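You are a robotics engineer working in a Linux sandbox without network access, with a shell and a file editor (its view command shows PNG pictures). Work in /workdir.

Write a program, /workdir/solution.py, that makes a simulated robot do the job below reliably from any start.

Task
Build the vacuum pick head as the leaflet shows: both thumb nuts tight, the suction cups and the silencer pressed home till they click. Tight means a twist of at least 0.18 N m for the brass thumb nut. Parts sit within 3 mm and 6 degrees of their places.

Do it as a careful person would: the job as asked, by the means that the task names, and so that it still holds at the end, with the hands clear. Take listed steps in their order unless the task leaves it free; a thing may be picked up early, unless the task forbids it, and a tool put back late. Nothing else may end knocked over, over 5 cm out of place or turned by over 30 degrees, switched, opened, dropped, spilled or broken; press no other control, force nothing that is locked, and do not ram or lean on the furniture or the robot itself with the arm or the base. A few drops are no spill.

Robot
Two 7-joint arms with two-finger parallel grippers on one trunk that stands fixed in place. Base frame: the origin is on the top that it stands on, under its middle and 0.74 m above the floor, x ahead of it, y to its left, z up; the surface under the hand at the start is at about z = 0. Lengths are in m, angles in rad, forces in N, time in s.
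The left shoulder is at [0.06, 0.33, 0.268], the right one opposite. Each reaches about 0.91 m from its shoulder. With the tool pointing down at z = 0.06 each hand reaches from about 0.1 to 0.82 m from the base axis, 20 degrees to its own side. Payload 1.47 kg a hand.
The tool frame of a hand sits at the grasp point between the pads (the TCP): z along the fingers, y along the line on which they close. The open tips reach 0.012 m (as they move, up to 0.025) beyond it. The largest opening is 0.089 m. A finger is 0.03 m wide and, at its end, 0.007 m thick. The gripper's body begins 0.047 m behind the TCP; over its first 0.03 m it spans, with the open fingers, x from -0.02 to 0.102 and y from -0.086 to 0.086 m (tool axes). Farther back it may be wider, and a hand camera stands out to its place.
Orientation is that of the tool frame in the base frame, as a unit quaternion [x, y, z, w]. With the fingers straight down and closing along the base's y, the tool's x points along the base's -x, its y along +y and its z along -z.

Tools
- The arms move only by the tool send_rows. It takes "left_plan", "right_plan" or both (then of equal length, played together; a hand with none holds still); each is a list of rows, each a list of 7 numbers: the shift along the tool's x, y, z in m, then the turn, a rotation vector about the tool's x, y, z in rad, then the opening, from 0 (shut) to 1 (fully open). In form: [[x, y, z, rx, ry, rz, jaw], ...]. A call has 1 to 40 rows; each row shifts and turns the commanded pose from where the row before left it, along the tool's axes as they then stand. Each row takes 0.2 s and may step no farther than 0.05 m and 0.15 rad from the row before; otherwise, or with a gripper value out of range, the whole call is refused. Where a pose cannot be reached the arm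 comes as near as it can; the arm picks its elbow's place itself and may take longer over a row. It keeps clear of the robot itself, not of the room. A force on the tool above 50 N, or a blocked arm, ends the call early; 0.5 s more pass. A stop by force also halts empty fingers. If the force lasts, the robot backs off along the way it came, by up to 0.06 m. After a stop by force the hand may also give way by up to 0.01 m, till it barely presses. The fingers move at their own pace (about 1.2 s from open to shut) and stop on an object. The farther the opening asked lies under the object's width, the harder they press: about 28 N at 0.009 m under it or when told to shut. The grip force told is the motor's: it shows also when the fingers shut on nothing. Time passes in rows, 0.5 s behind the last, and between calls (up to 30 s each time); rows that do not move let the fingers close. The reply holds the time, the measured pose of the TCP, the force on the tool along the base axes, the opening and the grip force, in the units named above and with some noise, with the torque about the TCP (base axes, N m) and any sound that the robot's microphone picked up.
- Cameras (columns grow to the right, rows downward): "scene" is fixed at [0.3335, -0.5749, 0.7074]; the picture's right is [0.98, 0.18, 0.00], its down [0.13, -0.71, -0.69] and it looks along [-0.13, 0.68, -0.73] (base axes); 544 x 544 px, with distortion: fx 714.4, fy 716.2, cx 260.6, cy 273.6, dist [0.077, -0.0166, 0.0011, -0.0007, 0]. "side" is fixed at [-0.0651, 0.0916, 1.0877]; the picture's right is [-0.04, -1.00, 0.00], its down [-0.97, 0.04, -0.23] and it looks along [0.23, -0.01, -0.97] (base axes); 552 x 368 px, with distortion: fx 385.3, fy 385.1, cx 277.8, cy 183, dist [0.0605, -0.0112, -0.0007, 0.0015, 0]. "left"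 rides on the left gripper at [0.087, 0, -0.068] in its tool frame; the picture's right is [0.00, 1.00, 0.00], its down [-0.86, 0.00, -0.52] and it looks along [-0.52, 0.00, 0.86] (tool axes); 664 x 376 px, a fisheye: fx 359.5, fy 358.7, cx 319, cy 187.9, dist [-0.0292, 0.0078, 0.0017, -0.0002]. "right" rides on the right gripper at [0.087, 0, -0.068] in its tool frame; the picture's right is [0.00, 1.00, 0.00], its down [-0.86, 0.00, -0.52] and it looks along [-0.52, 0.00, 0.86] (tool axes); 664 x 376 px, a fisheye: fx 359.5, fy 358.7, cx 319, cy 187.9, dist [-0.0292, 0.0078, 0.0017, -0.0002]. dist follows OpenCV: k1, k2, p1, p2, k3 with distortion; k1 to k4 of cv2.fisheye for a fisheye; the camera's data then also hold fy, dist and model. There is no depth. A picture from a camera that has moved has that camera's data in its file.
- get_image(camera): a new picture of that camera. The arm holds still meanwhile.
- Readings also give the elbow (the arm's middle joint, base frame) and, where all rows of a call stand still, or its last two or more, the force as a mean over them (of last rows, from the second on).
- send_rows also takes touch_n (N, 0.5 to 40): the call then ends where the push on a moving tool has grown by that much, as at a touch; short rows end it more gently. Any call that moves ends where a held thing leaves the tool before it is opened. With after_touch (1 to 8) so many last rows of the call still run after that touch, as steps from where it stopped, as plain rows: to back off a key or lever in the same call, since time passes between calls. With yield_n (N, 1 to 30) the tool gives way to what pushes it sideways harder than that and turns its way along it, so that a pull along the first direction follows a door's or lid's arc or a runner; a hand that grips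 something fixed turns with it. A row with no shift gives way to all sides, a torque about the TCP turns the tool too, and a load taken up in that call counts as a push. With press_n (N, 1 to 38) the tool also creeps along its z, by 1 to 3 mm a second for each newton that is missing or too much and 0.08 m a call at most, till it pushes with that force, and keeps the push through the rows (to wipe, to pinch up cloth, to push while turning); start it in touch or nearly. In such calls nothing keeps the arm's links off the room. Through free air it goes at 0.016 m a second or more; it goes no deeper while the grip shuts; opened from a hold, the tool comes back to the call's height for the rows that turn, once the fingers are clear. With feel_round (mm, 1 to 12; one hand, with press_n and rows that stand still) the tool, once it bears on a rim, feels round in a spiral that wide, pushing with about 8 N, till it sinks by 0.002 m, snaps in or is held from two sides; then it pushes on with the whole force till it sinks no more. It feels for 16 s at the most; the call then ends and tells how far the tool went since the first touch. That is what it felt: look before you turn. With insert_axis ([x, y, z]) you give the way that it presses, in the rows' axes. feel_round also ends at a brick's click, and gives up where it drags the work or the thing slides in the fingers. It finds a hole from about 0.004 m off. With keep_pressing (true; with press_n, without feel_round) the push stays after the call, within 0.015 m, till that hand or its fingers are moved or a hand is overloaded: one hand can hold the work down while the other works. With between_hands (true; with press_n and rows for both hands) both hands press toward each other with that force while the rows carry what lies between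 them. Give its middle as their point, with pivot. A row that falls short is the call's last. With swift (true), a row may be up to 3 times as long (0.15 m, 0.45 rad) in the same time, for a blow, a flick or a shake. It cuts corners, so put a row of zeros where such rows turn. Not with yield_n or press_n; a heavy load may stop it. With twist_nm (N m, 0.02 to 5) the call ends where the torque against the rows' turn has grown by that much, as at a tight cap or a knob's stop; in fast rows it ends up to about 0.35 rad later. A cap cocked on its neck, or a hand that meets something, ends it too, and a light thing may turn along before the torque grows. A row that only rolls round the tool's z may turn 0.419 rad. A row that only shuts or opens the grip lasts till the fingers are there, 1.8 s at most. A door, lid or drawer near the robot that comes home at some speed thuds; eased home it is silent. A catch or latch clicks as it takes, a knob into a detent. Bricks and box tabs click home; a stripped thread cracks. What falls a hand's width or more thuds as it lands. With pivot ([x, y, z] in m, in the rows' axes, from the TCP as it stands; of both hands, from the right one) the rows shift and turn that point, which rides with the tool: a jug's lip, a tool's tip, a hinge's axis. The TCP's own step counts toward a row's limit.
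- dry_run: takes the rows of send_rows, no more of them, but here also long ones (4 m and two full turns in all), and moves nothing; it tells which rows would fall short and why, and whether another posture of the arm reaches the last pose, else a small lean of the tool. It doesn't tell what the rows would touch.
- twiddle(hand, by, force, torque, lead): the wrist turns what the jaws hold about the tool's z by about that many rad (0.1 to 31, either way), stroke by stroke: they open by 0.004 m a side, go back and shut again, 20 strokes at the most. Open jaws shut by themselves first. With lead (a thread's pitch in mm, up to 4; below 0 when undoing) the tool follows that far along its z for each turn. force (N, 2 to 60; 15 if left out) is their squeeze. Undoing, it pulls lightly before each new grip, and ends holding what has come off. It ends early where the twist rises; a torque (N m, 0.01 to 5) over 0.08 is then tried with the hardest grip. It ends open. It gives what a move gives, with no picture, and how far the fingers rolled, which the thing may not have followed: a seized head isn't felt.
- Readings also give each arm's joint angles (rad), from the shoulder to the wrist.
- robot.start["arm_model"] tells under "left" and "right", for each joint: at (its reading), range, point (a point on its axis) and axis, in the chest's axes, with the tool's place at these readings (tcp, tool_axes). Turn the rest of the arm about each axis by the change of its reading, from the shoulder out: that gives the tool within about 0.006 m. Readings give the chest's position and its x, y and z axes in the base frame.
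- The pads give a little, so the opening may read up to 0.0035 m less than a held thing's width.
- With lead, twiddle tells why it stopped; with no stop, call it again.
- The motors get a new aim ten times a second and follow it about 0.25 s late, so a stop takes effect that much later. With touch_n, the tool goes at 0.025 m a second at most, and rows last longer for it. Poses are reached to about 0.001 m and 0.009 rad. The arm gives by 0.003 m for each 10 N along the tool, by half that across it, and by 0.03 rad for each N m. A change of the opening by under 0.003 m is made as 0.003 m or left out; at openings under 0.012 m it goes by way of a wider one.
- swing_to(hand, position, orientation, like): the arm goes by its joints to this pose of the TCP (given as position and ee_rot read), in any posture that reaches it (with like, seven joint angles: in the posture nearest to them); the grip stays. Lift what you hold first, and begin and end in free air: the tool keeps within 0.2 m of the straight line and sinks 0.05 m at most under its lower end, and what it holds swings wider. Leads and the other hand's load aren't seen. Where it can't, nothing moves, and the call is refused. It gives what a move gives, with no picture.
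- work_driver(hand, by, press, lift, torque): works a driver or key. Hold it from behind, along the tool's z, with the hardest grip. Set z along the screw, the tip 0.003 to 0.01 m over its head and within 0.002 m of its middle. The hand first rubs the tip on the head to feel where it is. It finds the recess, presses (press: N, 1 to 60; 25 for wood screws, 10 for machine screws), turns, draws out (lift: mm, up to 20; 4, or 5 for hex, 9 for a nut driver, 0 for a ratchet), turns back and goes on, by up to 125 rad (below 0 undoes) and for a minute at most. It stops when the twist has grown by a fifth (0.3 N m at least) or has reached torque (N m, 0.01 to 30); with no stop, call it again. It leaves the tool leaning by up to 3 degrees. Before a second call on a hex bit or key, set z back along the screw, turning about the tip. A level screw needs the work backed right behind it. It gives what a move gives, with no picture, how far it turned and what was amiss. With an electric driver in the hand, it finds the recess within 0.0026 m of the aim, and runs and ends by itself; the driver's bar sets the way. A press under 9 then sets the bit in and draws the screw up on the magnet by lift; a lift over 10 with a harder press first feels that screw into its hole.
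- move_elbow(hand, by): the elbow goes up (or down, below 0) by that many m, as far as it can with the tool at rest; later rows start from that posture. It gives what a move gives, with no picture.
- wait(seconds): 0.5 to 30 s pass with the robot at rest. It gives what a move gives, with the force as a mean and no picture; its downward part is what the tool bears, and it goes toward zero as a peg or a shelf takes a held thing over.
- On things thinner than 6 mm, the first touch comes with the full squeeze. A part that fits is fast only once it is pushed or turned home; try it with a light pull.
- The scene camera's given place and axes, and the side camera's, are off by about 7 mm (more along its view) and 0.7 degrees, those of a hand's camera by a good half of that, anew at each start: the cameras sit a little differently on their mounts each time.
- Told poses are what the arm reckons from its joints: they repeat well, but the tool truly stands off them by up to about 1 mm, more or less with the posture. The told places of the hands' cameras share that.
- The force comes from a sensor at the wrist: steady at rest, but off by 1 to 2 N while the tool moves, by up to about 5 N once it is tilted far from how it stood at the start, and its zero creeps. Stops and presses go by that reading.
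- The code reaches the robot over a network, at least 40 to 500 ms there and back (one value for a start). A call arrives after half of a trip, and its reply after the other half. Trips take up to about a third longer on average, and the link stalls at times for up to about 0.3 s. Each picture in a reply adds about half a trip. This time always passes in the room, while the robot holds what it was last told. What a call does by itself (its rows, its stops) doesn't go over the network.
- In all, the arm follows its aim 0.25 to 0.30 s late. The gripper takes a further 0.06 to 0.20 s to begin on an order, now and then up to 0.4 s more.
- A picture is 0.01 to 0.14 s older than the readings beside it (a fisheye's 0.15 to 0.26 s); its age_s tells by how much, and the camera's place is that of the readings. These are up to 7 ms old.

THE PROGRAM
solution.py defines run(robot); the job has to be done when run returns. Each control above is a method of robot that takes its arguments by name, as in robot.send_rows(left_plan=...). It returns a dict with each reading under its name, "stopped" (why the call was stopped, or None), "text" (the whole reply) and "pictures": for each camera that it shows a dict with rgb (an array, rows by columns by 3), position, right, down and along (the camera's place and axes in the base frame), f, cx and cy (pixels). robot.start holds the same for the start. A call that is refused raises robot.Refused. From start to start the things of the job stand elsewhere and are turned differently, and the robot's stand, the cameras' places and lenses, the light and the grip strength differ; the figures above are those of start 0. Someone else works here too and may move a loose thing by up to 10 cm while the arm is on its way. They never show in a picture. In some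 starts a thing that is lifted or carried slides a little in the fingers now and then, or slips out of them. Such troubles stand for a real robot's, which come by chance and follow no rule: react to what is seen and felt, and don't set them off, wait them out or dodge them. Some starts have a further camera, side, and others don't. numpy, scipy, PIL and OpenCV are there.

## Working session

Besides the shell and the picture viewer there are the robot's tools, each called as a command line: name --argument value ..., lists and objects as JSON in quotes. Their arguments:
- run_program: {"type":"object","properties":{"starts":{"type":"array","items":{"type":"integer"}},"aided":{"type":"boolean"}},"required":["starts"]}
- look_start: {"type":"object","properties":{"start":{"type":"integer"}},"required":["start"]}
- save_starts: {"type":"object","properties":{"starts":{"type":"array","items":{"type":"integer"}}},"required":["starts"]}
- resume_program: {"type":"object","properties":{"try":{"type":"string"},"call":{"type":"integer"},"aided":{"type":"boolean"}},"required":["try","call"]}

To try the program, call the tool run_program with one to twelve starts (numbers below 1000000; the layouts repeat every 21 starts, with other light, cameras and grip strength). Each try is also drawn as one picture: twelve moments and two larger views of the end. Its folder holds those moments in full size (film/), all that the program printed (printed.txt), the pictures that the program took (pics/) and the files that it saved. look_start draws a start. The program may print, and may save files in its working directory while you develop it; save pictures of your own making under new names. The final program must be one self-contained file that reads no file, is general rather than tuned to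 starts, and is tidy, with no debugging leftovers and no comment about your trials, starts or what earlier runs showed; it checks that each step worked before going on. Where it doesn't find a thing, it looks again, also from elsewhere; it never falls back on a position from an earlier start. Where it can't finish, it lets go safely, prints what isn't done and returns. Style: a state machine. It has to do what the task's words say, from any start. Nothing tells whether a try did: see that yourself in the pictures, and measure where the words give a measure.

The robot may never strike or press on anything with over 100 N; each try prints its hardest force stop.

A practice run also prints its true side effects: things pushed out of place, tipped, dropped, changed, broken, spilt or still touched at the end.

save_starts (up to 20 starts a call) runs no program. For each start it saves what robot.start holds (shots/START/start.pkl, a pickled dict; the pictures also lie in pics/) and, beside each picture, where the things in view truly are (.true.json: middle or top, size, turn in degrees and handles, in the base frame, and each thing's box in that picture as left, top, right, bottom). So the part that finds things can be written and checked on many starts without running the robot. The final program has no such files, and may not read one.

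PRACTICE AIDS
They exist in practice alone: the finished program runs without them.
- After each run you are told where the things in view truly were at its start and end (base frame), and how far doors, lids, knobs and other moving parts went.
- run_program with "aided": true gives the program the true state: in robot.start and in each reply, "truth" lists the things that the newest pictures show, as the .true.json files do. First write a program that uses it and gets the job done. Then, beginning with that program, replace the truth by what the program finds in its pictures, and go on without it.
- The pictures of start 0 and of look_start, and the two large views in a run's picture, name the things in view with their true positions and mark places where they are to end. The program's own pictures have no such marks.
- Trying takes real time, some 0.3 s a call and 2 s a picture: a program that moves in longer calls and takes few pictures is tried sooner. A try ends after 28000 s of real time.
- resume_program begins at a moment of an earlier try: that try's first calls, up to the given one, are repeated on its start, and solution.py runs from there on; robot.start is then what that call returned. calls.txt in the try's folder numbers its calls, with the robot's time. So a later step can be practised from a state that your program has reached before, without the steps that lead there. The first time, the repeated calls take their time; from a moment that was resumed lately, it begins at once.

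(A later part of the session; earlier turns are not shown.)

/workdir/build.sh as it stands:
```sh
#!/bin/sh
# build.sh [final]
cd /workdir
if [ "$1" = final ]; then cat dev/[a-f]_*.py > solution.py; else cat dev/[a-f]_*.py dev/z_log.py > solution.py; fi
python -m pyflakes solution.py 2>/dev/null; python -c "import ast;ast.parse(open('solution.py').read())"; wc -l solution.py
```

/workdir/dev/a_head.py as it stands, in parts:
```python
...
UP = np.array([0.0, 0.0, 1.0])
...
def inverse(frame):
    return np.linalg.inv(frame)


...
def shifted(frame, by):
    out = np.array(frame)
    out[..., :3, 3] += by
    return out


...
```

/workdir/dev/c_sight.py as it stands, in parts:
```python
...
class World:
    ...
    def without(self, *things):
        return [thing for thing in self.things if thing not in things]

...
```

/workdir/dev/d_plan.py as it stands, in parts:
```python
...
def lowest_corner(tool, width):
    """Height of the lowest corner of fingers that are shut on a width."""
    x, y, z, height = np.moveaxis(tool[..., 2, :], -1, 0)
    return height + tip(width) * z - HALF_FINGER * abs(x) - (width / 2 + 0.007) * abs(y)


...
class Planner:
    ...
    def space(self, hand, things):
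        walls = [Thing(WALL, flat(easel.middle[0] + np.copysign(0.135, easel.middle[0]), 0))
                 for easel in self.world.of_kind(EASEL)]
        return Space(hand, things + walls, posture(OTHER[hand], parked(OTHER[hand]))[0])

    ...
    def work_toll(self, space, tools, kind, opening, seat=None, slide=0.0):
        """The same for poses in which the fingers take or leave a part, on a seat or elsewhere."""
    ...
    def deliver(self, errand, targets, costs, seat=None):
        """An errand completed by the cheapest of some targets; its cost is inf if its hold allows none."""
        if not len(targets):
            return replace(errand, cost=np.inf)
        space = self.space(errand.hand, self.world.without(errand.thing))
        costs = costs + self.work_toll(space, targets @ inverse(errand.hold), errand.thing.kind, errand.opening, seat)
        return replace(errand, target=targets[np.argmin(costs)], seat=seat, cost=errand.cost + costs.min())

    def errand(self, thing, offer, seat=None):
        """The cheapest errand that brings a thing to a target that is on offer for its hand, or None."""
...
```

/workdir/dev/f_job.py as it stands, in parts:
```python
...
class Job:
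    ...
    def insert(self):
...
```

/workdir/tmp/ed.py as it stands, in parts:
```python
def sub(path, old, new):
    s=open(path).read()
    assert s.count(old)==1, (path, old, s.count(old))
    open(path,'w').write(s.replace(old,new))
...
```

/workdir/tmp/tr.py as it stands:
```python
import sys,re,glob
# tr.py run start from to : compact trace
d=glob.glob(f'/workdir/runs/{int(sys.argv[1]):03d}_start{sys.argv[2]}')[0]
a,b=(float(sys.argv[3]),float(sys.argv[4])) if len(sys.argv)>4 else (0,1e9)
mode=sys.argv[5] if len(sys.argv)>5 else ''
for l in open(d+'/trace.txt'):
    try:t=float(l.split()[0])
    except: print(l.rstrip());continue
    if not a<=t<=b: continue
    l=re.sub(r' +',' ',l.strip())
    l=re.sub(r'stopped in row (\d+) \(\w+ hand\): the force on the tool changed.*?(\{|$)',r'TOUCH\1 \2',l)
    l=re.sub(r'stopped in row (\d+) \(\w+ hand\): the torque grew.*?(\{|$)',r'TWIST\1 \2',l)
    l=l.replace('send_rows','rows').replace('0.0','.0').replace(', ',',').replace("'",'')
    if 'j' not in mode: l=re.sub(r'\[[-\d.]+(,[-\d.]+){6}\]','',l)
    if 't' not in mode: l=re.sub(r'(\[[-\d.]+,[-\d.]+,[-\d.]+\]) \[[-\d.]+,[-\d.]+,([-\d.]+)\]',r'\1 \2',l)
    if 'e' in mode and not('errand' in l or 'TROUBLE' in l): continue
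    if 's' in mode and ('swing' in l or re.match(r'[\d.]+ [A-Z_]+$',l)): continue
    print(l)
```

```bash
cd /workdir; export OMP_NUM_THREADS=1; cat tmp/ed.py; python - <<'E'
import sys; sys.path.insert(0,'tmp')
from ed import *
sub(D,'''        space = self.space(errand.hand, self.world.without(errand.thing))
        costs = costs + self.work_toll(space, targets @ inverse(errand.hold), errand.thing.kind, errand.opening, seat)
''','''        space, kind = self.space(errand.hand, self.world.without(errand.thing)), errand.thing.kind
        if not (seat or kind.round):  # fingers that reach below a flat part let it go a little above the table
            drops = np.clip(-lowest_corner(targets @ inverse(errand.hold), kind.width) - 0.001, 0, 0.007)
            targets, costs = shifted(targets, drops[:, None] * UP), costs + 200 * drops
        costs = costs + self.work_toll(space, targets @ inverse(errand.hold), kind, errand.opening, seat)
''')
E
./build.sh; for s in 6 7 8; do P=0.3 python tmp/smoke.py $s 2>&1 | uniq -c | tail -30; done
```

```text
def sub(path, old, new):
    s=open(path).read()
    assert s.count(old)==1, (path, old, s.count(old))
    open(path,'w').write(s.replace(old,new))
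def between(path, start, end, new):
    s=open(path).read()
    assert s.count(start)==1,(start,s.count(start))
    a=s.index(start); b=s.index(end,a+1)
    open(path,'w').write(s[:a]+new+s[b:])
A,B,C,D,E,F=['/workdir/dev/'+n for n in 'a_head.py b_things.py c_sight.py d_plan.py e_arms.py f_job.py'.split()]
2311 solution.py
      3 LAY_IN: the gasket does not find its way in
      1 RELEASE: the gasket is not home
      1 CARRY: the cup plate is not in the fingers
      1 CHOOSE: the suction cup does not show clearly
      1 CARRY: the manifold does not show clearly
      1 CARRY: the cup plate is not in the fingers
      1 LAY_IN: the cup plate does not find its way in
      1 CARRY: the thumb nut is not in the fingers
      1 CARRY: the manifold does not show clearly
      2 CARRY: the thumb nut is not in the fingers
      1 CHOOSE: the thumb nut does not show clearly
      1 RELEASE: the suction cup is not home
      1 INSERT: the suction cup does not find its way in
      1 CARRY: the suction cup is not in the fingers
      2 CHOOSE: the suction cup does not show clearly
      1 INSERT: the suction cup does not find its way in
      1 CARRY: the silencer is not in the fingers
      1 The pick head is built.
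      1 6 calls 527
      1 CARRY: the filter is not in the fingers
      1 CARRY: the manifold does not show clearly
      1 RELEASE: the filter is not home
      3 LAY_IN: the gasket does not find its way in
      1 RELEASE: the gasket is not home
      2 CHOOSE: the cup plate does not show clearly
      1 LAY_IN: the cup plate does not find its way in
      1 CARRY: the cup plate is not in the fingers
      1 CHOOSE: the suction cup does not show clearly
      1 RELEASE: the suction cup is not home
      2 CARRY: the silencer is not in the fingers
      1 The pick head is built.
      1 7 calls 419
      2 CHOOSE: the manifold does not show clearly
      1 LAY_IN: the filter does not find its way in
      1 RELEASE: the filter is not home
      2 LAY_IN: the gasket does not find its way in
      1 CARRY: the gasket is not in the fingers
      1 LAY_IN: the gasket does not find its way in
      1 CARRY: the gasket is not in the fingers
      1 RELEASE: the gasket is not home
      1 LAY_IN: the cup plate does not find its way in
      1 INSERT: the thumb nut does not find its way in
      2 INSERT: the suction cup does not find its way in
      1 CARRY: the silencer is not in the fingers
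      1 The pick head is built.
      1 8 calls 453
```

run_program --starts '[131,132,133,136,138,140,141,144,146,135,145,143]' --aided true

```text
start 131: the program ran to its end; ended at 949 s after 653 calls; force stops 0; side effects: ph cup on the floor; picture: runs/023_start131/film.png
truly, at the start (base frame, m): sintered filter middle [0.301, 0.4, 0.007], turned 102.0 degrees; hard gasket middle [0.223, -0.137, 0.016], turned 74.0 degrees; cup plate middle [0.163, -0.092, 0.024], turned 69.0 degrees; brass thumb nut middle [0.243, 0.426, 0.008], turned -107.0 degrees; brass thumb nut middle [0.316, 0.246, 0.008], turned -108.0 degrees; suction cup middle [0.292, 0.445, 0.025], turned -111.0 degrees; suction cup middle [0.324, 0.418, 0.012], turned -25.0 degrees; suction cup middle [0.196, 0.584, 0.012], turned 74.0 degrees; suction cup middle [0.016, 0.656, 0.012], turned -175.0 degrees; suction cup middle [0.026, 0.411, 0.012], turned -171.0 degrees; plug-in silencer middle [0.191, 0.619, 0.02], turned -174.0 degrees; peg board middle [0.1, 0.525, 0.011], turned 90.0 degrees
truly, at the end (base frame, m): sintered filter middle [0.289, 0.084, 0.021], turned -75.0 degrees; hard gasket middle [0.29, 0.084, 0.026], turned 105.0 degrees; cup plate middle [0.289, 0.084, 0.038], turned 105.0 degrees; brass thumb nut middle [0.315, -0.01, 0.044], turned -73.0 degrees; brass thumb nut middle [0.265, 0.178, 0.044], turned 157.0 degrees; suction cup middle [0.276, 0.133, 0.052], turned -67.0 degrees; suction cup middle [0.283, 0.109, 0.052], turned -28.0 degrees; suction cup middle [0.289, 0.084, 0.052], turned 73.0 degrees; suction cup middle [0.296, 0.06, 0.052], turned 111.0 degrees; plug-in silencer middle [0.191, 0.619, 0.02], turned -174.0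 degrees
[141 p15] CARRY: the manifold does not show clearly
[238 p25] CARRY: the manifold does not show clearly
[348 p29] SET_DOWN: a move was cut short
[586 p43] CARRY: the suction cup is not in the fingers
[708 p66] SEARCH: a swing was refused
[848 p92] SEARCH: there is no free way for the arm
No suction cup is to be found.
Not done: suction cup 5 clicked home, silencer clicked home
clock 949.5 pictures 106 cpu 74

start 132: the program ran to its end; ended at 750 s after 419 calls; force stops 0; side effects: none; picture: runs/023_start132/film.png
truly, at the start (base frame, m): sintered filter middle [0.035, -0.128, 0.007], turned 7.0 degrees; hard gasket middle [0.293, -0.499, 0.016], turned 62.0 degrees; cup plate middle [0.195, -0.507, 0.022], turned -89.0 degrees; brass thumb nut middle [0.204, 0.027, 0.008], turned -144.0 degrees; brass thumb nut middle [0.278, -0.133, 0.008], turned -70.0 degrees; suction cup middle [0.278, -0.057, 0.012], turned -41.0 degrees; suction cup middle [0.259, 0.048, 0.012], turned 85.0 degrees; suction cup middle [0.337, -0.094, 0.012], turned 139.0 degrees; suction cup middle [0.295, 0.156, 0.012], turned 36.0 degrees; suction cup middle [0.28, 0.241, 0.012], turned -163.0 degrees; plug-in silencer middle [0.217, 0.158, 0.02], turned 79.0 degrees; plate rest middle [0.253, -0.478, 0.007], turned 62.0 degrees
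truly, at the end (base frame, m): sintered filter middle [-0.042, -0.601, 0.021], turned -179.0 degrees; hard gasket middle [-0.041, -0.601, 0.026], turned 1.0 degrees; cup plate middle [-0.041, -0.6, 0.038], turned -179.0 degrees; brass thumb nut middle [0.055, -0.599, 0.044], turned -164.0 degrees; brass thumb nut middle [-0.139, -0.602, 0.044], turned -169.0 degrees; suction cup middle [-0.066, -0.601, 0.052], turned -174.0 degrees; suction cup middle [-0.041, -0.6, 0.052], turned -78.0 degrees; suction cup middle [-0.091, -0.601, 0.052], turned 21.0 degrees; suction cup middle [-0.016, -0.6, 0.052], turned -112.0 degrees; suction cup middle [0.009, -0.599, 0.052], turned 34.0 degrees; plug-in silencer middle [0.104, -0.598, 0.035], turned 68.0 degrees; vacuum manifold middle [-0.018, -0.6, 0.024], turned 1.0 degrees; dispenser pump middle [0.065, 0.76, 0.064], turned 90.0 degrees
The pick head is built.
clock 749.9 pictures 44 cpu 37

start 133: the program ran to its end; ended at 665 s after 457 calls; force stops 0; side effects: none; picture: runs/023_start133/film.png
truly, at the start (base frame, m): sintered filter middle [0.061, -0.722, 0.007], turned 42.0 degrees; hard gasket middle [0.134, 0.056, 0.016], turned -90.0 degrees; cup plate middle [0.277, 0.012, 0.01], turned 114.0 degrees; brass thumb nut middle [0.059, -0.192, 0.008], turned 71.0 degrees; brass thumb nut middle [0.277, -0.403, 0.008], turned -101.0 degrees; suction cup middle [0.085, -0.624, 0.012], turned -37.0 degrees; suction cup middle [0.237, -0.767, 0.012], turned 132.0 degrees; suction cup middle [0.291, -0.285, 0.012], turned 50.0 degrees; suction cup middle [0.107, -0.563, 0.012], turned 164.0 degrees; suction cup middle [0.229, -0.337, 0.012], turned -133.0 degrees; plug-in silencer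 middle [0.14, -0.601, 0.02], turned 59.0 degrees; pick head leaflet middle [0.515, -0.228, 0.133], turned -82.0 degrees; peg board middle [0.25, -0.575, 0.011], turned -90.0 degrees; plate rest middle [0.179, 0.056, 0.007], turned -90.0 degrees
truly, at the end (base frame, m): sintered filter middle [0.298, -0.195, 0.021], turned 135.0 degrees; hard gasket middle [0.299, -0.196, 0.026], turned 135.0 degrees; cup plate middle [0.299, -0.196, 0.038], turned 135.0 degrees; brass thumb nut middle [0.229, -0.127, 0.044], turned 65.0 degrees; brass thumb nut middle [0.367, -0.264, 0.044], turned -48.0 degrees; suction cup middle [0.281, -0.178, 0.052], turned 145.0 degrees; suction cup middle [0.263, -0.161, 0.052], turned -109.0 degrees; suction cup middle [0.334, -0.231, 0.052], turned 51.0 degrees; suction cup middle [0.299, -0.196, 0.052], turned 149.0 degrees; suction cup middle [0.317, -0.214, 0.052], turned -179.0 degrees; plug-in silencer middle [0.195, -0.093, 0.035], turned 149.0 degrees
[100 p11] GRASP: the fingers met something above the filter
[229 p23] CARRY: the manifold does not show clearly
The pick head is built.
clock 665.0 pictures 50 cpu 73

start 136: the program ran to its end; ended at 656 s after 409 calls; force stops 0; side effects: none; picture: runs/023_start136/film.png
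truly, at the start (base frame, m): sintered filter middle [0.205, 0.29, 0.007], turned 122.0 degrees; hard gasket middle [0.225, -0.584, 0.016], turned 91.0 degrees; cup plate middle [0.389, -0.561, 0.01], turned -78.0 degrees; brass thumb nut middle [0.289, -0.047, 0.008], turned 111.0 degrees; brass thumb nut middle [0.284, 0.062, 0.008], turned -112.0 degrees; suction cup middle [0.151, -0.197, 0.012], turned 169.0 degrees; suction cup middle [0.219, 0.103, 0.012], turned 7.0 degrees; suction cup middle [0.391, -0.172, 0.012], turned -4.0 degrees; suction cup middle [0.05, 0.124, 0.012], turned 39.0 degrees; suction cup middle [0.309, 0.145, 0.012], turned -96.0 degrees; plug-in silencer middle [0.061, 0.052, 0.02], turned -180.0 degrees; vacuum manifold middle [0.24, -0.235, 0.024], turned 90.0 degrees; peg board middle [0.15, 0.075, 0.011], turned 90.0 degrees
truly, at the end (base frame, m): sintered filter middle [0.31, -0.24, 0.021], turned -60.0 degrees; hard gasket middle [0.311, -0.24, 0.026], turned 120.0 degrees; cup plate middle [0.31, -0.24, 0.038], turned -60.0 degrees; brass thumb nut middle [0.359, -0.324, 0.044], turned 2.0 degrees; brass thumb nut middle [0.262, -0.156, 0.044], turned -119.0 degrees; suction cup middle [0.335, -0.283, 0.052], turned 167.0 degrees; suction cup middle [0.31, -0.24, 0.052], turned -41.0 degrees; suction cup middle [0.323, -0.261, 0.052], turned -5.0 degrees; suction cup middle [0.286, -0.196, 0.052], turned -18.0 degrees; suction cup middle [0.298, -0.218, 0.052], turned -107.0 degrees; plug-in silencer middle [0.238, -0.114, 0.035], turned 165.0 degrees; dispenser pump middle [0.115, 0.71, 0.064], turned 90.0 degrees
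The pick head is built.
clock 656.1 pictures 45 cpu 44

start 138: the program ran to its end; ended at 712 s after 449 calls; force stops 0; side effects: none; picture: runs/023_start138/film.png
truly, at the start (base frame, m): sintered filter middle [0.303, 0.26, 0.007], turned 119.0 degrees; hard gasket middle [0.232, -0.056, 0.016], turned 117.0 degrees; cup plate middle [0.14, -0.071, 0.024], turned 96.0 degrees; brass thumb nut middle [0.116, 0.178, 0.008], turned -121.0 degrees; brass thumb nut middle [0.291, 0.633, 0.008], turned 129.0 degrees; suction cup middle [0.149, 0.541, 0.007], turned -71.0 degrees; suction cup middle [0.335, 0.336, 0.012], turned 89.0 degrees; suction cup middle [0.314, 0.48, 0.012], turned -29.0 degrees; suction cup middle [0.322, 0.558, 0.012], turned -153.0 degrees; suction cup middle [0.292, 0.42, 0.012], turned 135.0 degrees; plug-in silencer middle [0.029, 0.665, 0.02], turned 113.0 degrees; vacuum manifold middle [0.19, 0.265, 0.024], turned 90.0 degrees; plate rest middle [0.192, -0.077, 0.007], turned 117.0 degrees; peg board middle [0.105, 0.623, 0.011], turned 90.0 degrees
truly, at the end (base frame, m): sintered filter middle [0.274, 0.103, 0.021], turned 105.0 degrees; hard gasket middle [0.273, 0.102, 0.026], turned 105.0 degrees; cup plate middle [0.274, 0.102, 0.038], turned 105.0 degrees; brass thumb nut middle [0.249, 0.197, 0.044], turned -155.0 degrees; brass thumb nut middle [0.299, 0.009, 0.044], turned 110.0 degrees; suction cup middle [0.287, 0.054, 0.052], turned 150.0 degrees; suction cup middle [0.261, 0.15, 0.052], turned 45.0 degrees; suction cup middle [0.274, 0.102, 0.052], turned -104.0 degrees; suction cup middle [0.28, 0.078, 0.052], turned 117.0 degrees; suction cup middle [0.267, 0.126, 0.052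], turned 135.0 degrees; plug-in silencer middle [0.311, -0.038, 0.035], turned 70.0 degrees; pick head leaflet middle [-0.15, 0.383, 0.133], turned 94.0 degrees
The pick head is built.
clock 712.0 pictures 50 cpu 45

start 140: the program ran to its end; ended at 749 s after 446 calls; force stops 0; side effects: none; picture: runs/023_start140/film.png
truly, at the start (base frame, m): sintered filter middle [0.208, 0.075, 0.007], turned -121.0 degrees; hard gasket middle [0.285, -0.48, 0.016], turned 98.0 degrees; cup plate middle [0.196, -0.492, 0.024], turned 98.0 degrees; brass thumb nut middle [0.032, -0.136, 0.008], turned 113.0 degrees; brass thumb nut middle [0.26, -0.045, 0.008], turned 4.0 degrees; suction cup middle [0.165, -0.021, 0.012], turned 132.0 degrees; suction cup middle [0.282, -0.215, 0.012], turned -89.0 degrees; suction cup middle [0.016, 0.104, 0.012], turned 21.0 degrees; suction cup middle [0.14, 0.137, 0.012], turned -147.0 degrees; suction cup middle [0.3, 0.008, 0.012], turned 55.0 degrees; plug-in silencer middle [0.171, 0.214, 0.02], turned -117.0 degrees; plate rest middle [0.241, -0.486, 0.007], turned 98.0 degrees; peg board middle [0.1, 0.125, 0.011], turned 90.0 degrees; vacuum manifold middle [0.19, -0.185, 0.024], turned 90.0 degrees
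truly, at the end (base frame, m): sintered filter middle [0.106, -0.646, 0.021], turned 164.0 degrees; hard gasket middle [0.106, -0.645, 0.026], turned -16.0 degrees; cup plate middle [0.106, -0.645, 0.038], turned -16.0 degrees; brass thumb nut middle [0.012, -0.619, 0.044], turned -165.0 degrees; brass thumb nut middle [0.199, -0.672, 0.044], turned -32.0 degrees; suction cup middle [0.13, -0.652, 0.052], turned 101.0 degrees; suction cup middle [0.154, -0.659, 0.052], turned -120.0 degrees; suction cup middle [0.082, -0.638, 0.052], turned -29.0 degrees; suction cup middle [0.058, -0.631, 0.052], turned 32.0 degrees; suction cup middle [0.106, -0.645, 0.052], turned 38.0 degrees; plug-in silencer middle [-0.035, -0.605, 0.035], turned -118.0 degrees; dispenser pump middle [0.065, 0.76, 0.064], turned 90.0 degrees
The pick head is built.
clock 749.1 pictures 46 cpu 52

start 141: the program ran to its end; ended at 840 s after 482 calls; force stops 0; side effects: none; picture: runs/023_start141/film.png
truly, at the start (base frame, m): sintered filter middle [0.173, -0.43, 0.007], turned -105.0 degrees; hard gasket middle [0.179, 0.347, 0.016], turned -91.0 degrees; cup plate middle [0.331, 0.389, 0.017], turned -89.0 degrees; brass thumb nut middle [0.082, -0.053, 0.008], turned -31.0 degrees; brass thumb nut middle [0.054, -0.224, 0.008], turned -63.0 degrees; suction cup middle [0.216, -0.268, 0.012], turned 141.0 degrees; suction cup middle [0.294, -0.322, 0.012], turned 36.0 degrees; suction cup middle [0.272, -0.016, 0.012], turned -107.0 degrees; suction cup middle [0.297, -0.093, 0.012], turned 91.0 degrees; suction cup middle [0.009, -0.112, 0.012], turned -158.0 degrees; plug-in silencer middle [0.089, -0.151, 0.02], turned -79.0 degrees; pick head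 leaflet middle [0.503, -0.035, 0.133], turned -80.0 degrees; peg board middle [0.25, -0.275, 0.011], turned -90.0 degrees; vacuum manifold middle [0.16, 0.035, 0.024], turned -90.0 degrees
truly, at the end (base frame, m): sintered filter middle [0.16, 0.06, 0.021], turned 90.0 degrees; hard gasket middle [0.161, 0.06, 0.026], turned 90.0 degrees; cup plate middle [0.161, 0.061, 0.038], turned -90.0 degrees; brass thumb nut middle [0.161, 0.157, 0.044], turned -50.0 degrees; brass thumb nut middle [0.16, -0.037, 0.044], turned -88.0 degrees; suction cup middle [0.161, 0.036, 0.052], turned -144.0 degrees; suction cup middle [0.161, 0.011, 0.052], turned 126.0 degrees; suction cup middle [0.161, 0.111, 0.052], turned -91.0 degrees; suction cup middle [0.161, 0.086, 0.052], turned 91.0 degrees; suction cup middle [0.161, 0.061, 0.052], turned -99.0 degrees; plug-in silencer middle [0.16, -0.086, 0.035], turned -65.0 degrees
[192 p14] GRASP: a move was cut short
The pick head is built.
clock 840.0 pictures 49 cpu 63

start 144: the program ran to its end; ended at 788 s after 481 calls; force stops 0; side effects: none; picture: runs/023_start144/film.png
truly, at the start (base frame, m): sintered filter middle [0.45, -0.193, 0.007], turned 113.0 degrees; hard gasket middle [0.095, 0.542, 0.016], turned -95.0 degrees; cup plate middle [0.27, 0.508, 0.01], turned -87.0 degrees; brass thumb nut middle [0.086, 0.222, 0.008], turned 91.0 degrees; brass thumb nut middle [0.164, -0.101, 0.008], turned 30.0 degrees; suction cup middle [-0.017, -0.119, 0.012], turned 3.0 degrees; suction cup middle [0.044, 0.088, 0.012], turned -28.0 degrees; suction cup middle [0.228, 0.278, 0.012], turned -9.0 degrees; suction cup middle [0.171, -0.021, 0.012], turned -114.0 degrees; suction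 cup middle [0.326, 0.057, 0.012], turned 81.0 degrees; plug-in silencer middle [0.1, -0.023, 0.02], turned 155.0 degrees; pick head leaflet middle [0.47, 0.157, 0.133], turned -94.0 degrees; peg board middle [0.25, -0.075, 0.011], turned -90.0 degrees; vacuum manifold middle [0.16, 0.235, 0.024], turned -90.0 degrees; plate rest middle [0.14, 0.539, 0.007], turned -95.0 degrees
truly, at the end (base frame, m): sintered filter middle [0.35, -0.194, 0.021], turned 105.0 degrees; hard gasket middle [0.351, -0.194, 0.026], turned 105.0 degrees; cup plate middle [0.35, -0.194, 0.038], turned 105.0 degrees; brass thumb nut middle [0.376, -0.288, 0.044], turned -108.0 degrees; brass thumb nut middle [0.326, -0.1, 0.044], turned 26.0 degrees; suction cup middle [0.35, -0.194, 0.052], turned -27.0 degrees; suction cup middle [0.357, -0.218, 0.052], turned -59.0 degrees; suction cup middle [0.363, -0.242, 0.052], turned 84.0 degrees; suction cup middle [0.337, -0.145, 0.052], turned -128.0 degrees; suction cup middle [0.344, -0.17, 0.052], turned 64.0 degrees; plug-in silencer middle [0.389, -0.335, 0.035], turned -100.0 degrees
The pick head is built.
clock 787.8 pictures 47 cpu 51

start 146: the program ran to its end; ended at 338 s after 179 calls; force stops 0; side effects: none; picture: runs/023_start146/film.png
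truly, at the start (base frame, m): sintered filter middle [0.022, 0.106, 0.007], turned 147.0 degrees; hard gasket middle [0.121, 0.598, 0.016], turned -103.0 degrees; cup plate middle [0.205, 0.616, 0.024], turned 72.0 degrees; brass thumb nut middle [0.113, -0.19, 0.008], turned 50.0 degrees; brass thumb nut middle [0.211, -0.242, 0.008], turned -116.0 degrees; suction cup middle [0.158, -0.006, 0.012], turned -26.0 degrees; suction cup middle [0.293, 0.236, 0.012], turned 40.0 degrees; suction cup middle [0.329, 0.048, 0.012], turned -47.0 degrees; suction cup middle [0.057, 0.074, 0.025], turned 161.0 degrees; suction cup middle [0.261, 0.077, 0.028], turned -10.0 degrees; plug-in silencer middle [0.062, -0.072, 0.02], turned 146.0 degrees; pick head leaflet middle [0.515, 0.168, 0.133], turned -89.0 degrees; peg board middle [0.269, -0.021, 0.011], turned -92.0 degrees; plate rest middle [0.164, 0.588, 0.007], turned -103.0 degrees; vacuum manifold middle [0.16, 0.234, 0.024], turned -90.0 degrees
truly, at the end (base frame, m): sintered filter middle [0.045, 0.053, 0.007], turned 148.0 degrees; hard gasket middle [0.121, 0.598, 0.016], turned -103.0 degrees; cup plate middle [0.205, 0.616, 0.024], turned 72.0 degrees; brass thumb nut middle [0.113, -0.19, 0.008], turned 50.0 degrees; brass thumb nut middle [0.211, -0.242, 0.008], turned -116.0 degrees; suction cup middle [0.158, -0.006, 0.012], turned -26.0 degrees; suction cup middle [0.293, 0.236, 0.012], turned 40.0 degrees; suction cup middle [0.329, 0.048, 0.012], turned -47.0 degrees; suction cup middle [0.18, 0.081, 0.012], turned -169.0 degrees; suction cup middle [0.261, 0.077, 0.028], turned -10.0 degrees; plug-in silencer middle [0.062, -0.072, 0.02], turned 146.0 degrees
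[147 p14] GRASP: the fingers met something above the filter
[162 p16] GRASP: the arm cannot go all the way down
[192 p18] GRASP: the arm cannot go all the way down
[197 p19] GRASP: the arm cannot go all the way down
[203 p20] GRASP: the arm cannot go all the way down
[230 p22] GRASP: the arm cannot go all the way down
[236 p23] GRASP: the arm cannot go all the way down
[242 p24] GRASP: the arm cannot go all the way down
[266 p26] GRASP: the arm cannot go all the way down
[272 p27] GRASP: the arm cannot go all the way down
[278 p28] GRASP: the arm cannot go all the way down
[284 p29] GRASP: the arm cannot go all the way down
[314 p31] GRASP: the arm cannot go all the way down
[320 p32] GRASP: the arm cannot go all the way down
[326 p33] GRASP: the arm cannot go all the way down
Not done: filter in its pocket, gasket over the studs, cup plate over the studs, thumb nut 1 tight, thumb nut 2 tight, suction cup 1 clicked home, suction cup 2 clicked home, suction cup 3 clicked home, suction cup 4 clicked home, suction cup 5 clicked home, silencer clicked home
clock 337.6 pictures 34 cpu 73

start 135: the program ran to its end; ended at 869 s after 522 calls; force stops 0; side effects: none; picture: runs/023_start135/film.png
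truly, at the start (base frame, m): sintered filter middle [0.351, -0.102, 0.007], turned 60.0 degrees; hard gasket middle [0.147, 0.57, 0.016], turned -92.0 degrees; cup plate middle [0.245, 0.531, 0.024], turned 78.0 degrees; brass thumb nut middle [0.11, 0.032, 0.008], turned -51.0 degrees; brass thumb nut middle [0.136, -0.032, 0.008], turned -165.0 degrees; suction cup middle [0.349, 0.204, 0.012], turned 151.0 degrees; suction cup middle [0.223, -0.172, 0.012], turned 50.0 degrees; suction cup middle [-0.037, 0.121, 0.012], turned -118.0 degrees; suction cup middle [0.203, -0.068, 0.012], turned -90.0 degrees; suction cup middle [0.338, -0.112, 0.025], turned -102.0 degrees; plug-in silencer middle [0.136, -0.226, 0.02], turned -114.0 degrees; pick head leaflet middle [0.496, 0.334, 0.133], turned -86.0 degrees; peg board middle [0.257, -0.062, 0.011], turned -90.0 degrees; vacuum manifold middle [0.16, 0.235, 0.024], turned -90.0 degrees
truly, at the end (base frame, m): sintered filter middle [0.305, 0.143, 0.021], turned 119.0 degrees; hard gasket middle [0.305, 0.143, 0.026], turned -61.0 degrees; cup plate middle [0.305, 0.143, 0.038], turned -61.0 degrees; brass thumb nut middle [0.353, 0.058, 0.044], turned -11.0 degrees; brass thumb nut middle [0.258, 0.227, 0.044], turned 174.0 degrees; suction cup middle [0.28, 0.187, 0.052], turned 135.0 degrees; suction cup middle [0.317, 0.121, 0.052], turned 153.0 degrees; suction cup middle [0.329, 0.099, 0.052], turned -149.0 degrees; suction cup middle [0.292, 0.165, 0.052], turned 29.0 degrees; suction cup middle [0.305, 0.143, 0.052], turned -87.0 degrees; plug-in silencer middle [0.377, 0.015, 0.035], turned -115.0 degrees
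[266 p23] GRASP: the fingers shut on 0.0000 m instead of the thumb nut
The pick head is built.
clock 868.4 pictures 52 cpu 75

start 145: the program ran to its end; ended at 761 s after 526 calls; force stops 0; side effects: none; picture: runs/023_start145/film.png
truly, at the start (base frame, m): sintered filter middle [0.087, 0.634, 0.007], turned -84.0 degrees; hard gasket middle [0.201, -0.105, 0.016], turned 100.0 degrees; cup plate middle [0.327, -0.041, 0.01], turned -83.0 degrees; brass thumb nut middle [-0.008, 0.186, 0.008], turned -156.0 degrees; brass thumb nut middle [0.261, 0.318, 0.008], turned -152.0 degrees; suction cup middle [0.317, 0.614, 0.012], turned 86.0 degrees; suction cup middle [0.247, 0.659, 0.012], turned 94.0 degrees; suction cup middle [0.003, 0.231, 0.012], turned -161.0 degrees; suction cup middle [0.173, 0.637, 0.028], turned 31.0 degrees; suction cup middle [0.137, 0.67, 0.012], turned -82.0 degrees; plug-in silencer middle [0.025, 0.516, 0.02], turned 133.0 degrees; peg board middle [0.186, 0.576, 0.011], turned 87.0 degrees; vacuum manifold middle [0.19, 0.215, 0.024], turned 90.0 degrees; plate rest middle [0.157, -0.113, 0.007], turned 100.0 degrees
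truly, at the end (base frame, m): sintered filter middle [0.247, 0.139, 0.021], turned -120.0 degrees; hard gasket middle [0.247, 0.138, 0.026], turned 60.0 degrees; cup plate middle [0.247, 0.137, 0.038], turned -120.0 degrees; brass thumb nut middle [0.296, 0.222, 0.044], turned -175.0 degrees; brass thumb nut middle [0.198, 0.054, 0.044], turned 174.0 degrees; suction cup middle [0.235, 0.115, 0.052], turned 13.0 degrees; suction cup middle [0.26, 0.158, 0.052], turned -25.0 degrees; suction cup middle [0.222, 0.093, 0.052], turned -179.0 degrees; suction cup middle [0.247, 0.137, 0.052], turned 1.0 degrees; suction cup middle [0.272, 0.18, 0.052], turned 161.0 degrees; plug-in silencer middle [0.32, 0.264, 0.035], turned 133.0 degrees
[26 p3] SURVEY: the fingers do not show where they should
[51 p7] SURVEY: the fingers do not show where they should
[259 p29] SET_DOWN: the thumb nut met something above the table
The pick head is built.
clock 760.8 pictures 61 cpu 71

start 143: the program ran to its end; ended at 840 s after 497 calls; force stops 0; side effects: none; picture: runs/023_start143/film.png
truly, at the start (base frame, m): sintered filter middle [0.217, 0.207, 0.007], turned 95.0 degrees; hard gasket middle [0.058, 0.548, 0.016], turned -63.0 degrees; cup plate middle [0.171, 0.628, 0.021], turned -58.0 degrees; brass thumb nut middle [0.157, -0.087, 0.008], turned 115.0 degrees; brass thumb nut middle [0.386, -0.162, 0.008], turned 24.0 degrees; suction cup middle [0.247, 0.3, 0.012], turned -128.0 degrees; suction cup middle [0.267, 0.101, 0.012], turned 180.0 degrees; suction cup middle [0.312, 0.056, 0.012], turned -114.0 degrees; suction cup middle [0.267, 0.197, 0.012], turned 151.0 degrees; suction cup middle [0.009, -0.146, 0.012], turned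 -179.0 degrees; plug-in silencer middle [0.343, -0.041, 0.02], turned 167.0 degrees; pick head leaflet middle [0.404, 0.306, 0.133], turned -90.0 degrees; peg board middle [0.25, -0.075, 0.011], turned -90.0 degrees; vacuum manifold middle [0.16, 0.235, 0.024], turned -90.0 degrees
truly, at the end (base frame, m): sintered filter middle [0.32, -0.191, 0.021], turned 89.0 degrees; hard gasket middle [0.32, -0.191, 0.026], turned -90.0 degrees; cup plate middle [0.321, -0.191, 0.038], turned -90.0 degrees; brass thumb nut middle [0.319, -0.289, 0.044], turned 170.0 degrees; brass thumb nut middle [0.321, -0.095, 0.044], turned -69.0 degrees; suction cup middle [0.32, -0.241, 0.052], turned 8.0 degrees; suction cup middle [0.321, -0.191, 0.052], turned -151.0 degrees; suction cup middle [0.321, -0.166, 0.052], turned -113.0 degrees; suction cup middle [0.32, -0.216, 0.052], turned -179.0 degrees; suction cup middle [0.321, -0.141, 0.052], turned -120.0 degrees; plug-in silencer middle [0.319, -0.338, 0.035], turned -179.0 degrees
[311 p23] CARRY: the manifold does not show clearly
The pick head is built.
clock 839.8 pictures 47 cpu 45
```

```bash
cd /workdir; cd tmp; python tr.py 23 131 560 600 s,e,j,t | cut -c1-230; echo; python tr.py 23 146 120 210 s,e,j,t | cut -c1-260
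```

```text
568.7 errand left suction cup att 0 -> suction cup 4 clicked home cost 3.5 open .031 lean -30 [.0255 0.4176 .0344] [0.2957 .0601 .0397] cpu 0.3
575.3 errand left suction cup att 0 -> suction cup 4 clicked home cost 3.4 open .031 lean -30 [.0241 0.4171 .0344] [0.2957 .0601 .0397] cpu 0.4
585.5 TROUBLE CARRY the suction cup is not in the fingers

133.2 errand left filter att 0 -> filter in its pocket cost 2.4 open .038 lean -15 [.0254 0.1035 .0309] [0.3398 -0.1153 .0142] cpu 1.2
141.6 errand left filter att 0 -> filter in its pocket cost 2.0 open .038 lean -15 [.0255 0.1041 .0310] [0.3398 -0.1153 .0142] cpu 0.9
147.1 TROUBLE GRASP the fingers met something above the filter
151.7 errand left filter att 0 -> aside cost 7.1 open .038 lean 60 [.0768 .0330 .0289] [0.3400 0.2800 .0000] cpu 2.6
162.5 errand left filter att 0 -> aside cost 6.7 open .038 lean 60 [.0767 .0327 .0289] [0.1400 -0.1200 .0000] cpu 2.3
162.5 TROUBLE GRASP the arm cannot go all the way down
168.4 errand right filter att 0 -> aside cost 9.0 open .038 lean 60 [.0767 .0327 .0289] [0.1400 0.1400 .0000] cpu 2.4
191.7 errand right filter att 0 -> aside cost 5.3 open .038 lean 60 [.0774 .0324 .0292] [0.1400 0.1400 .0000] cpu 1.9
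191.7 TROUBLE GRASP the arm cannot go all the way down
197.3 errand right filter att 0 -> aside cost 8.3 open .038 lean 60 [.0774 .0325 .0292] [0.1400 0.1400 .0000] cpu 2.2
197.3 TROUBLE GRASP the arm cannot go all the way down
203.2 errand right filter att 0 -> aside cost 11.3 open .038 lean 60 [.0774 .0325 .0292] [0.1400 0.1400 .0000] cpu 2.5
203.2 TROUBLE GRASP the arm cannot go all the way down
209.3 errand left filter att 0 -> aside cost 11.7 open .038 lean 60 [.0774 .0325 .0292] [0.3400 0.2800 .0000] cpu 2.6
```

View /workdir/runs/023_start146/film.png

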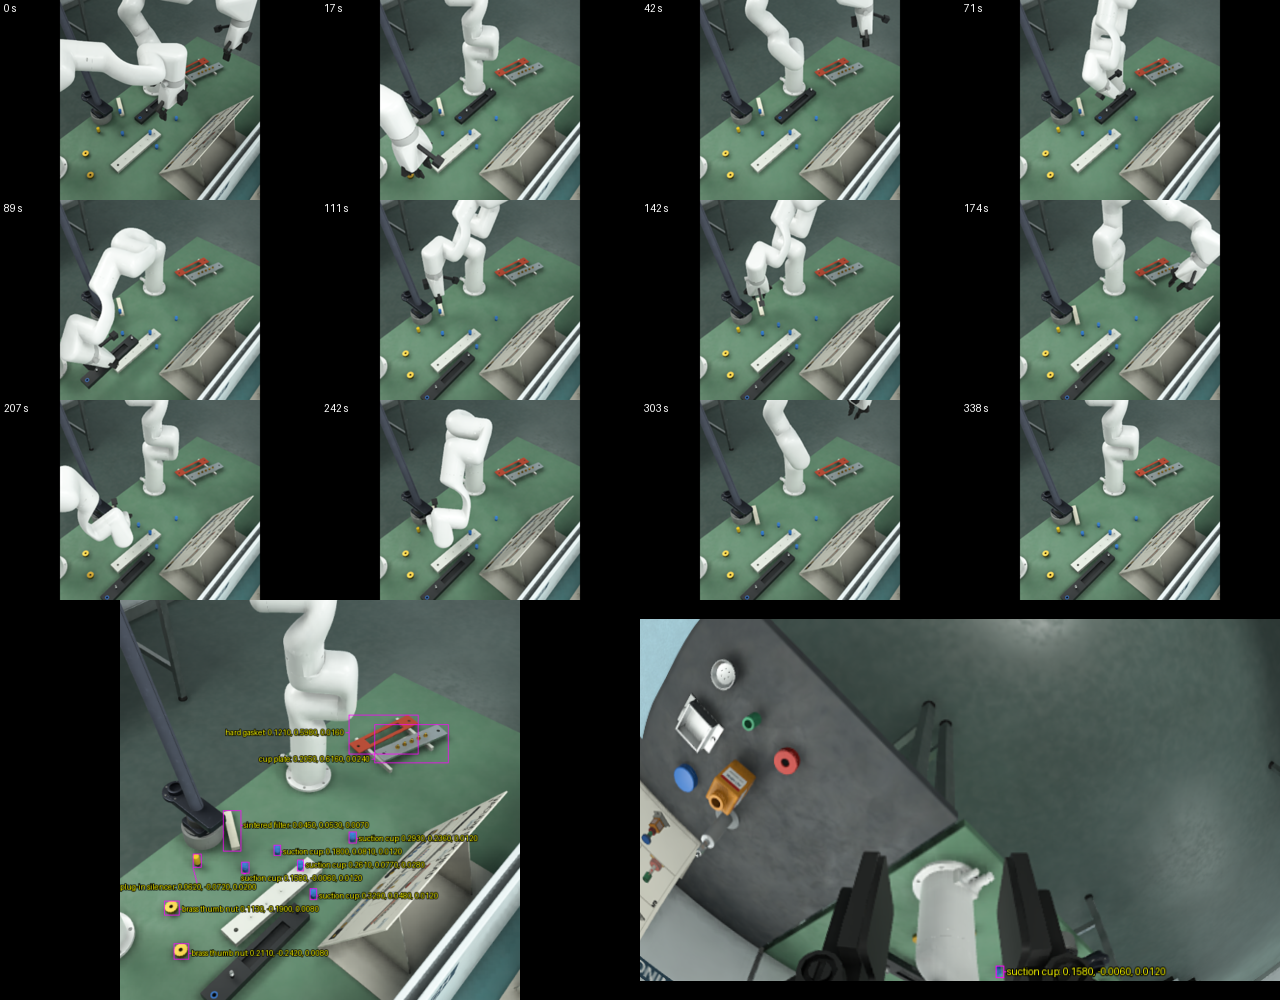

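```bash
cd /workdir; awk '$1>=141 && $1<=200' runs/023_start146/trace.txt | cut -c1-330; echo; awk '$1>=572 && $1<=592' runs/023_start131/trace.txt | cut -c1-250; grep -n "POST_BEADS" -B3 -A8 dev/a_head.py | head -60
```

```text
  141.6   picture 14
  141.6 CHOOSE
  141.6   errand left filter att 0 -> filter in its pocket cost 2.0 open 0.038 lean -15 [0.0255 0.1041 0.0310] [0.3398 -0.1153 0.0142] cpu 0.9
  141.6 GRASP
  145.2    send_rows l 4  [0.0303 0.1014 0.0507] [-0.1, 0.4, 0.7] [-0.09, -0.04, 0.02] 0.038 [1.5, -0.3, 0.0, 3.0, 0.4, 0.7, 0.7]  
  147.1    send_rows l 6 {'touch_n': 4} [0.0272 0.1023 0.0402] [-0.2, 0.6, 1.1] [-0.05, -0.01, 0.0] 0.038 [1.5, -0.3, 0.0, 3.0, 0.4, 0.6, 0.7] stopped in row 5 (left hand): the force on the tool changed by as much as was asked; the commanded pose now li 
  147.1 TROUBLE GRASP the fingers met something above the filter
  147.1 RECOVER
  150.2    send_rows l 4  [0.0348 0.0997 0.1138] [-0.2, 0.2, 0.5] [-0.05, -0.05, 0.0] 0.038 [1.5, -0.6, 0.0, 2.9, 0.3, 1.0, 0.8]  
  151.7   picture 15
  151.7 CHOOSE
  151.7   errand left filter att 0 -> aside cost 7.1 open 0.038 lean 60 [0.0768 0.0330 0.0289] [0.3400 0.2800 0.0000] cpu 2.6
  151.7 APPROACH
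  156.9    swing_to l 0  [0.2940 0.0967 0.3302] [-0.4, 0.1, 0.5] [-0.02, -0.07, 0.0] 0.038 [0.8, -0.5, 0.0, 2.2, 0.0, 1.4, -0.0]  
  161.2    swing_to l 0  [0.1065 0.0143 0.0943] [-0.1, 0.0, 0.6] [-0.05, -0.08, -0.01] 0.038 [1.0, 0.5, 0.1, 2.0, 0.4, 1.6, -2.8]  
  162.5   picture 16
  162.5 CHOOSE
  162.5   errand left filter att 0 -> aside cost 6.7 open 0.038 lean 60 [0.0767 0.0327 0.0289] [0.1400 -0.1200 0.0000] cpu 2.3
  162.5 GRASP
  162.5   dry_run left hand would fall short: row 5 (row 5: the arm would meet the robot's body; short by 0.016 m and 0.0 rad; no clear posture reaches the last pose from here)
  162.5 TROUBLE GRASP the arm cannot go all the way down
  162.5 RECOVER
  168.4   picture 17
  168.4 CHOOSE
  168.4   errand right filter att 0 -> aside cost 9.0 open 0.038 lean 60 [0.0767 0.0327 0.0289] [0.1400 0.1400 0.0000] cpu 2.4
  168.4 APPROACH
  174.2    swing_to l 0  [0.3920 0.3900 0.2044] [-0.1, 0.1, 0.2] [-0.06, -0.01, -0.01] 0.038 [-0.2, -0.0, -0.1, 2.1, 0.2, 1.5, -1.4]  
  177.1    swing_to l 0  [0.0028 0.6553 0.3301] [-0.6, 0.5, 0.7] [-0.07, -0.09, 0.0] 0.038 [-1.8, -0.5, 0.0, 2.2, 0.0, 1.4, -0.0]  
  179.4    swing_to l 0  [-0.1827 0.6214 0.4000] [-0.5, 0.2, 0.2] [-0.03, -0.07, 0.01] 0.038 [-2.2, -0.3, -0.1, 1.9, -0.0, 1.6, 0.0]  
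  182.2    swing_to r 0  [0.1665 -0.6956 0.3017] [-0.9, 0.3, -0.3] [-0.05, -0.14, -0.06] 0.0889 [-1.4, -0.2, -0.0, 2.1, 0.3, 1.5, -0.7]  
  184.9    swing_to r 0  [0.4161 -0.4538 0.2241] [-1.3, 0.5, -1.0] [0.01, -0.18, -0.14] 0.0889 [-0.7, -0.1, -0.0, 2.2, 0.6, 1.4, -1.3]  
  188.5    swing_to r 0  [0.1067 0.0139 0.0940] [2.1, -0.9, -2.6] [0.24, 0.45, 0.05] 0.0889 [0.8, 0.1, 0.1, 2.7, 1.2, 1.1, -2.7]  
  190.4    send_rows r 1  [0.1065 0.0138 0.0945] [1.8, -0.8, -2.5] [0.22, 0.42, 0.05] 0.0384 [0.8, 0.1, 0.1, 2.7, 1.2, 1.1, -2.7]  
  191.7   picture 18
  191.7 CHOOSE
  191.7   errand right filter att 0 -> aside cost 5.3 open 0.038 lean 60 [0.0774 0.0324 0.0292] [0.1400 0.1400 0.0000] cpu 1.9
  191.7 GRASP
  191.7   dry_run right hand would fall short: row 5 (row 5: the arm would meet the robot's body; short by 0.014 m and 0.0 rad; no clear posture reaches the last pose from here)
  191.7 TROUBLE GRASP the arm cannot go all the way down
  191.7 RECOVER
  197.3   picture 19
  197.3 CHOOSE
  197.3   errand right filter att 0 -> aside cost 8.3 open 0.038 lean 60 [0.0774 0.0325 0.0292] [0.1400 0.1400 0.0000] cpu 2.2
  197.3 GRASP
  197.3   dry_run right hand would fall short: row 5 (row 5: the arm would meet the robot's body; short by 0.014 m and 0.0 rad; no clear posture reaches the last pose from here)
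  197.3 TROUBLE GRASP the arm cannot go all the way down
  197.3 RECOVER

  572.0    swing_to l 0  [0.2514 0.4454 0.1310] [0.1, 0.6, -1.0] [-0.1, 0.07, 0.04] 0.0308 [-0.5, -0.5, 0.0, 2.8, -0.0, 1.1, -0.3]  
  574.2    swing_to l 0  [0.0197 0.4364 0.1140] [0.1, 0.7, -0.7] [-0.16, 0.02, -0.01] 0.0308 [-1.8, -0.7, -0.1, 2.9, -0.0, 1.4, -0.0]  
  575.3   picture 43
  575.3 CHOOSE
  575.3   errand left suction cup att 0 -> suction cup 4 clicked home cost 3.4 open 0.031 lean -30 [0.0241 0.4171 0.0344] [0.2957 0.0601 0.0397] cpu 0.4
  575.3 GRASP
  577.8    send_rows l 4  [0.0212 0.4265 0.0519] [-0.4, 0.6, -0.9] [-0.17, -0.03, 0.02] 0.0308 [-1.8, -0.5, -0.1, 3.1, -0.1, 1.1, -0.0]  
  579.4    send_rows l 5 {'touch_n': 4} [0.0244 0.4168 0.0347] [-0.1, 0.9, -0.7] [-0.19, -0.01, 0.0] 0.0308 [-1.8, -0.4, -0.1, 3.1, -0.1, 1.0, -0.0]  
  580.8    send_rows l 1  [0.0244 0.4168 0.0347] [-0.3, 0.8, -0.8] [-0.18, -0.03, 0.01] 0.0144 [-1.8, -0.4, -0.1, 3.1, -0.1, 1.0, -0.0]  
  582.6    send_rows l 6  [0.0157 0.4435 0.1143] [-0.2, 0.9, -1.1] [-0.22, -0.02, 0.01] 0.0144 [-1.8, -0.6, -0.1, 2.9, -0.1, 1.4, -0.0]  
  582.6 CARRY
  585.5    swing_to l 0  [0.2744 0.4619 0.1575] [0.2, 0.7, -0.9] [-0.09, 0.12, 0.06] 0.0 [-0.4, -0.2, -0.0, 2.5, -0.1, 1.4, -0.1] stopped (left hand): the held thing left the tool; the commanded pose is now the measured one {'heard': 'thud, thud, thu
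  585.5 TROUBLE CARRY the suction cup is not in the fingers
  585.5 RECOVER
  588.0    send_rows l 1  [0.2744 0.4619 0.1574] [0.0, 0.9, -0.9] [-0.12, 0.1, 0.09] 0.0308 [-0.4, -0.2, -0.0, 2.5, -0.1, 1.4, -0.1]  
  589.0   picture 44
  589.0 CHOOSE
  589.0 SEARCH
  590.9    swing_to l 0  [0.2680 0.4602 0.1999] [0.0, 0.5, -1.2] [-0.06, 0.02, 0.01] 0.0308 [-0.6, -0.8, 0.0, 2.8, 0.0, 1.2, -0.6]  
203-    beads((0, -.016, -.095), (0, .016, -.095), .038), beads((0, -.008, -.13), (0, .008, -.13), .04),
204-    beads((0, -.035, -.07), (0, .035, -.07), .02), beads((.035, 0, -.13), (.08, 0, -.08), .012, .015),
205-    [[.088, 0, -.07, .023], [-.044, 0, -.11, .023]]])
206:POST_BEADS = np.vstack([[[0, 0, .01, .047], [0, 0, .04, .045]],
207-                        beads((-.08, 0, .1), (.045, 0, .1), .024, .015),
208-                        beads((-.02, 0, .1), (-.15, 0, .7), .022, .025)])
209-
210-
211-def tip(opening):
212-    """How far the finger tips stand beyond the TCP."""
213-    return np.sqrt(0.055 ** 2 - (opening / 2 - 0.009) ** 2) - 0.0309
214-
```

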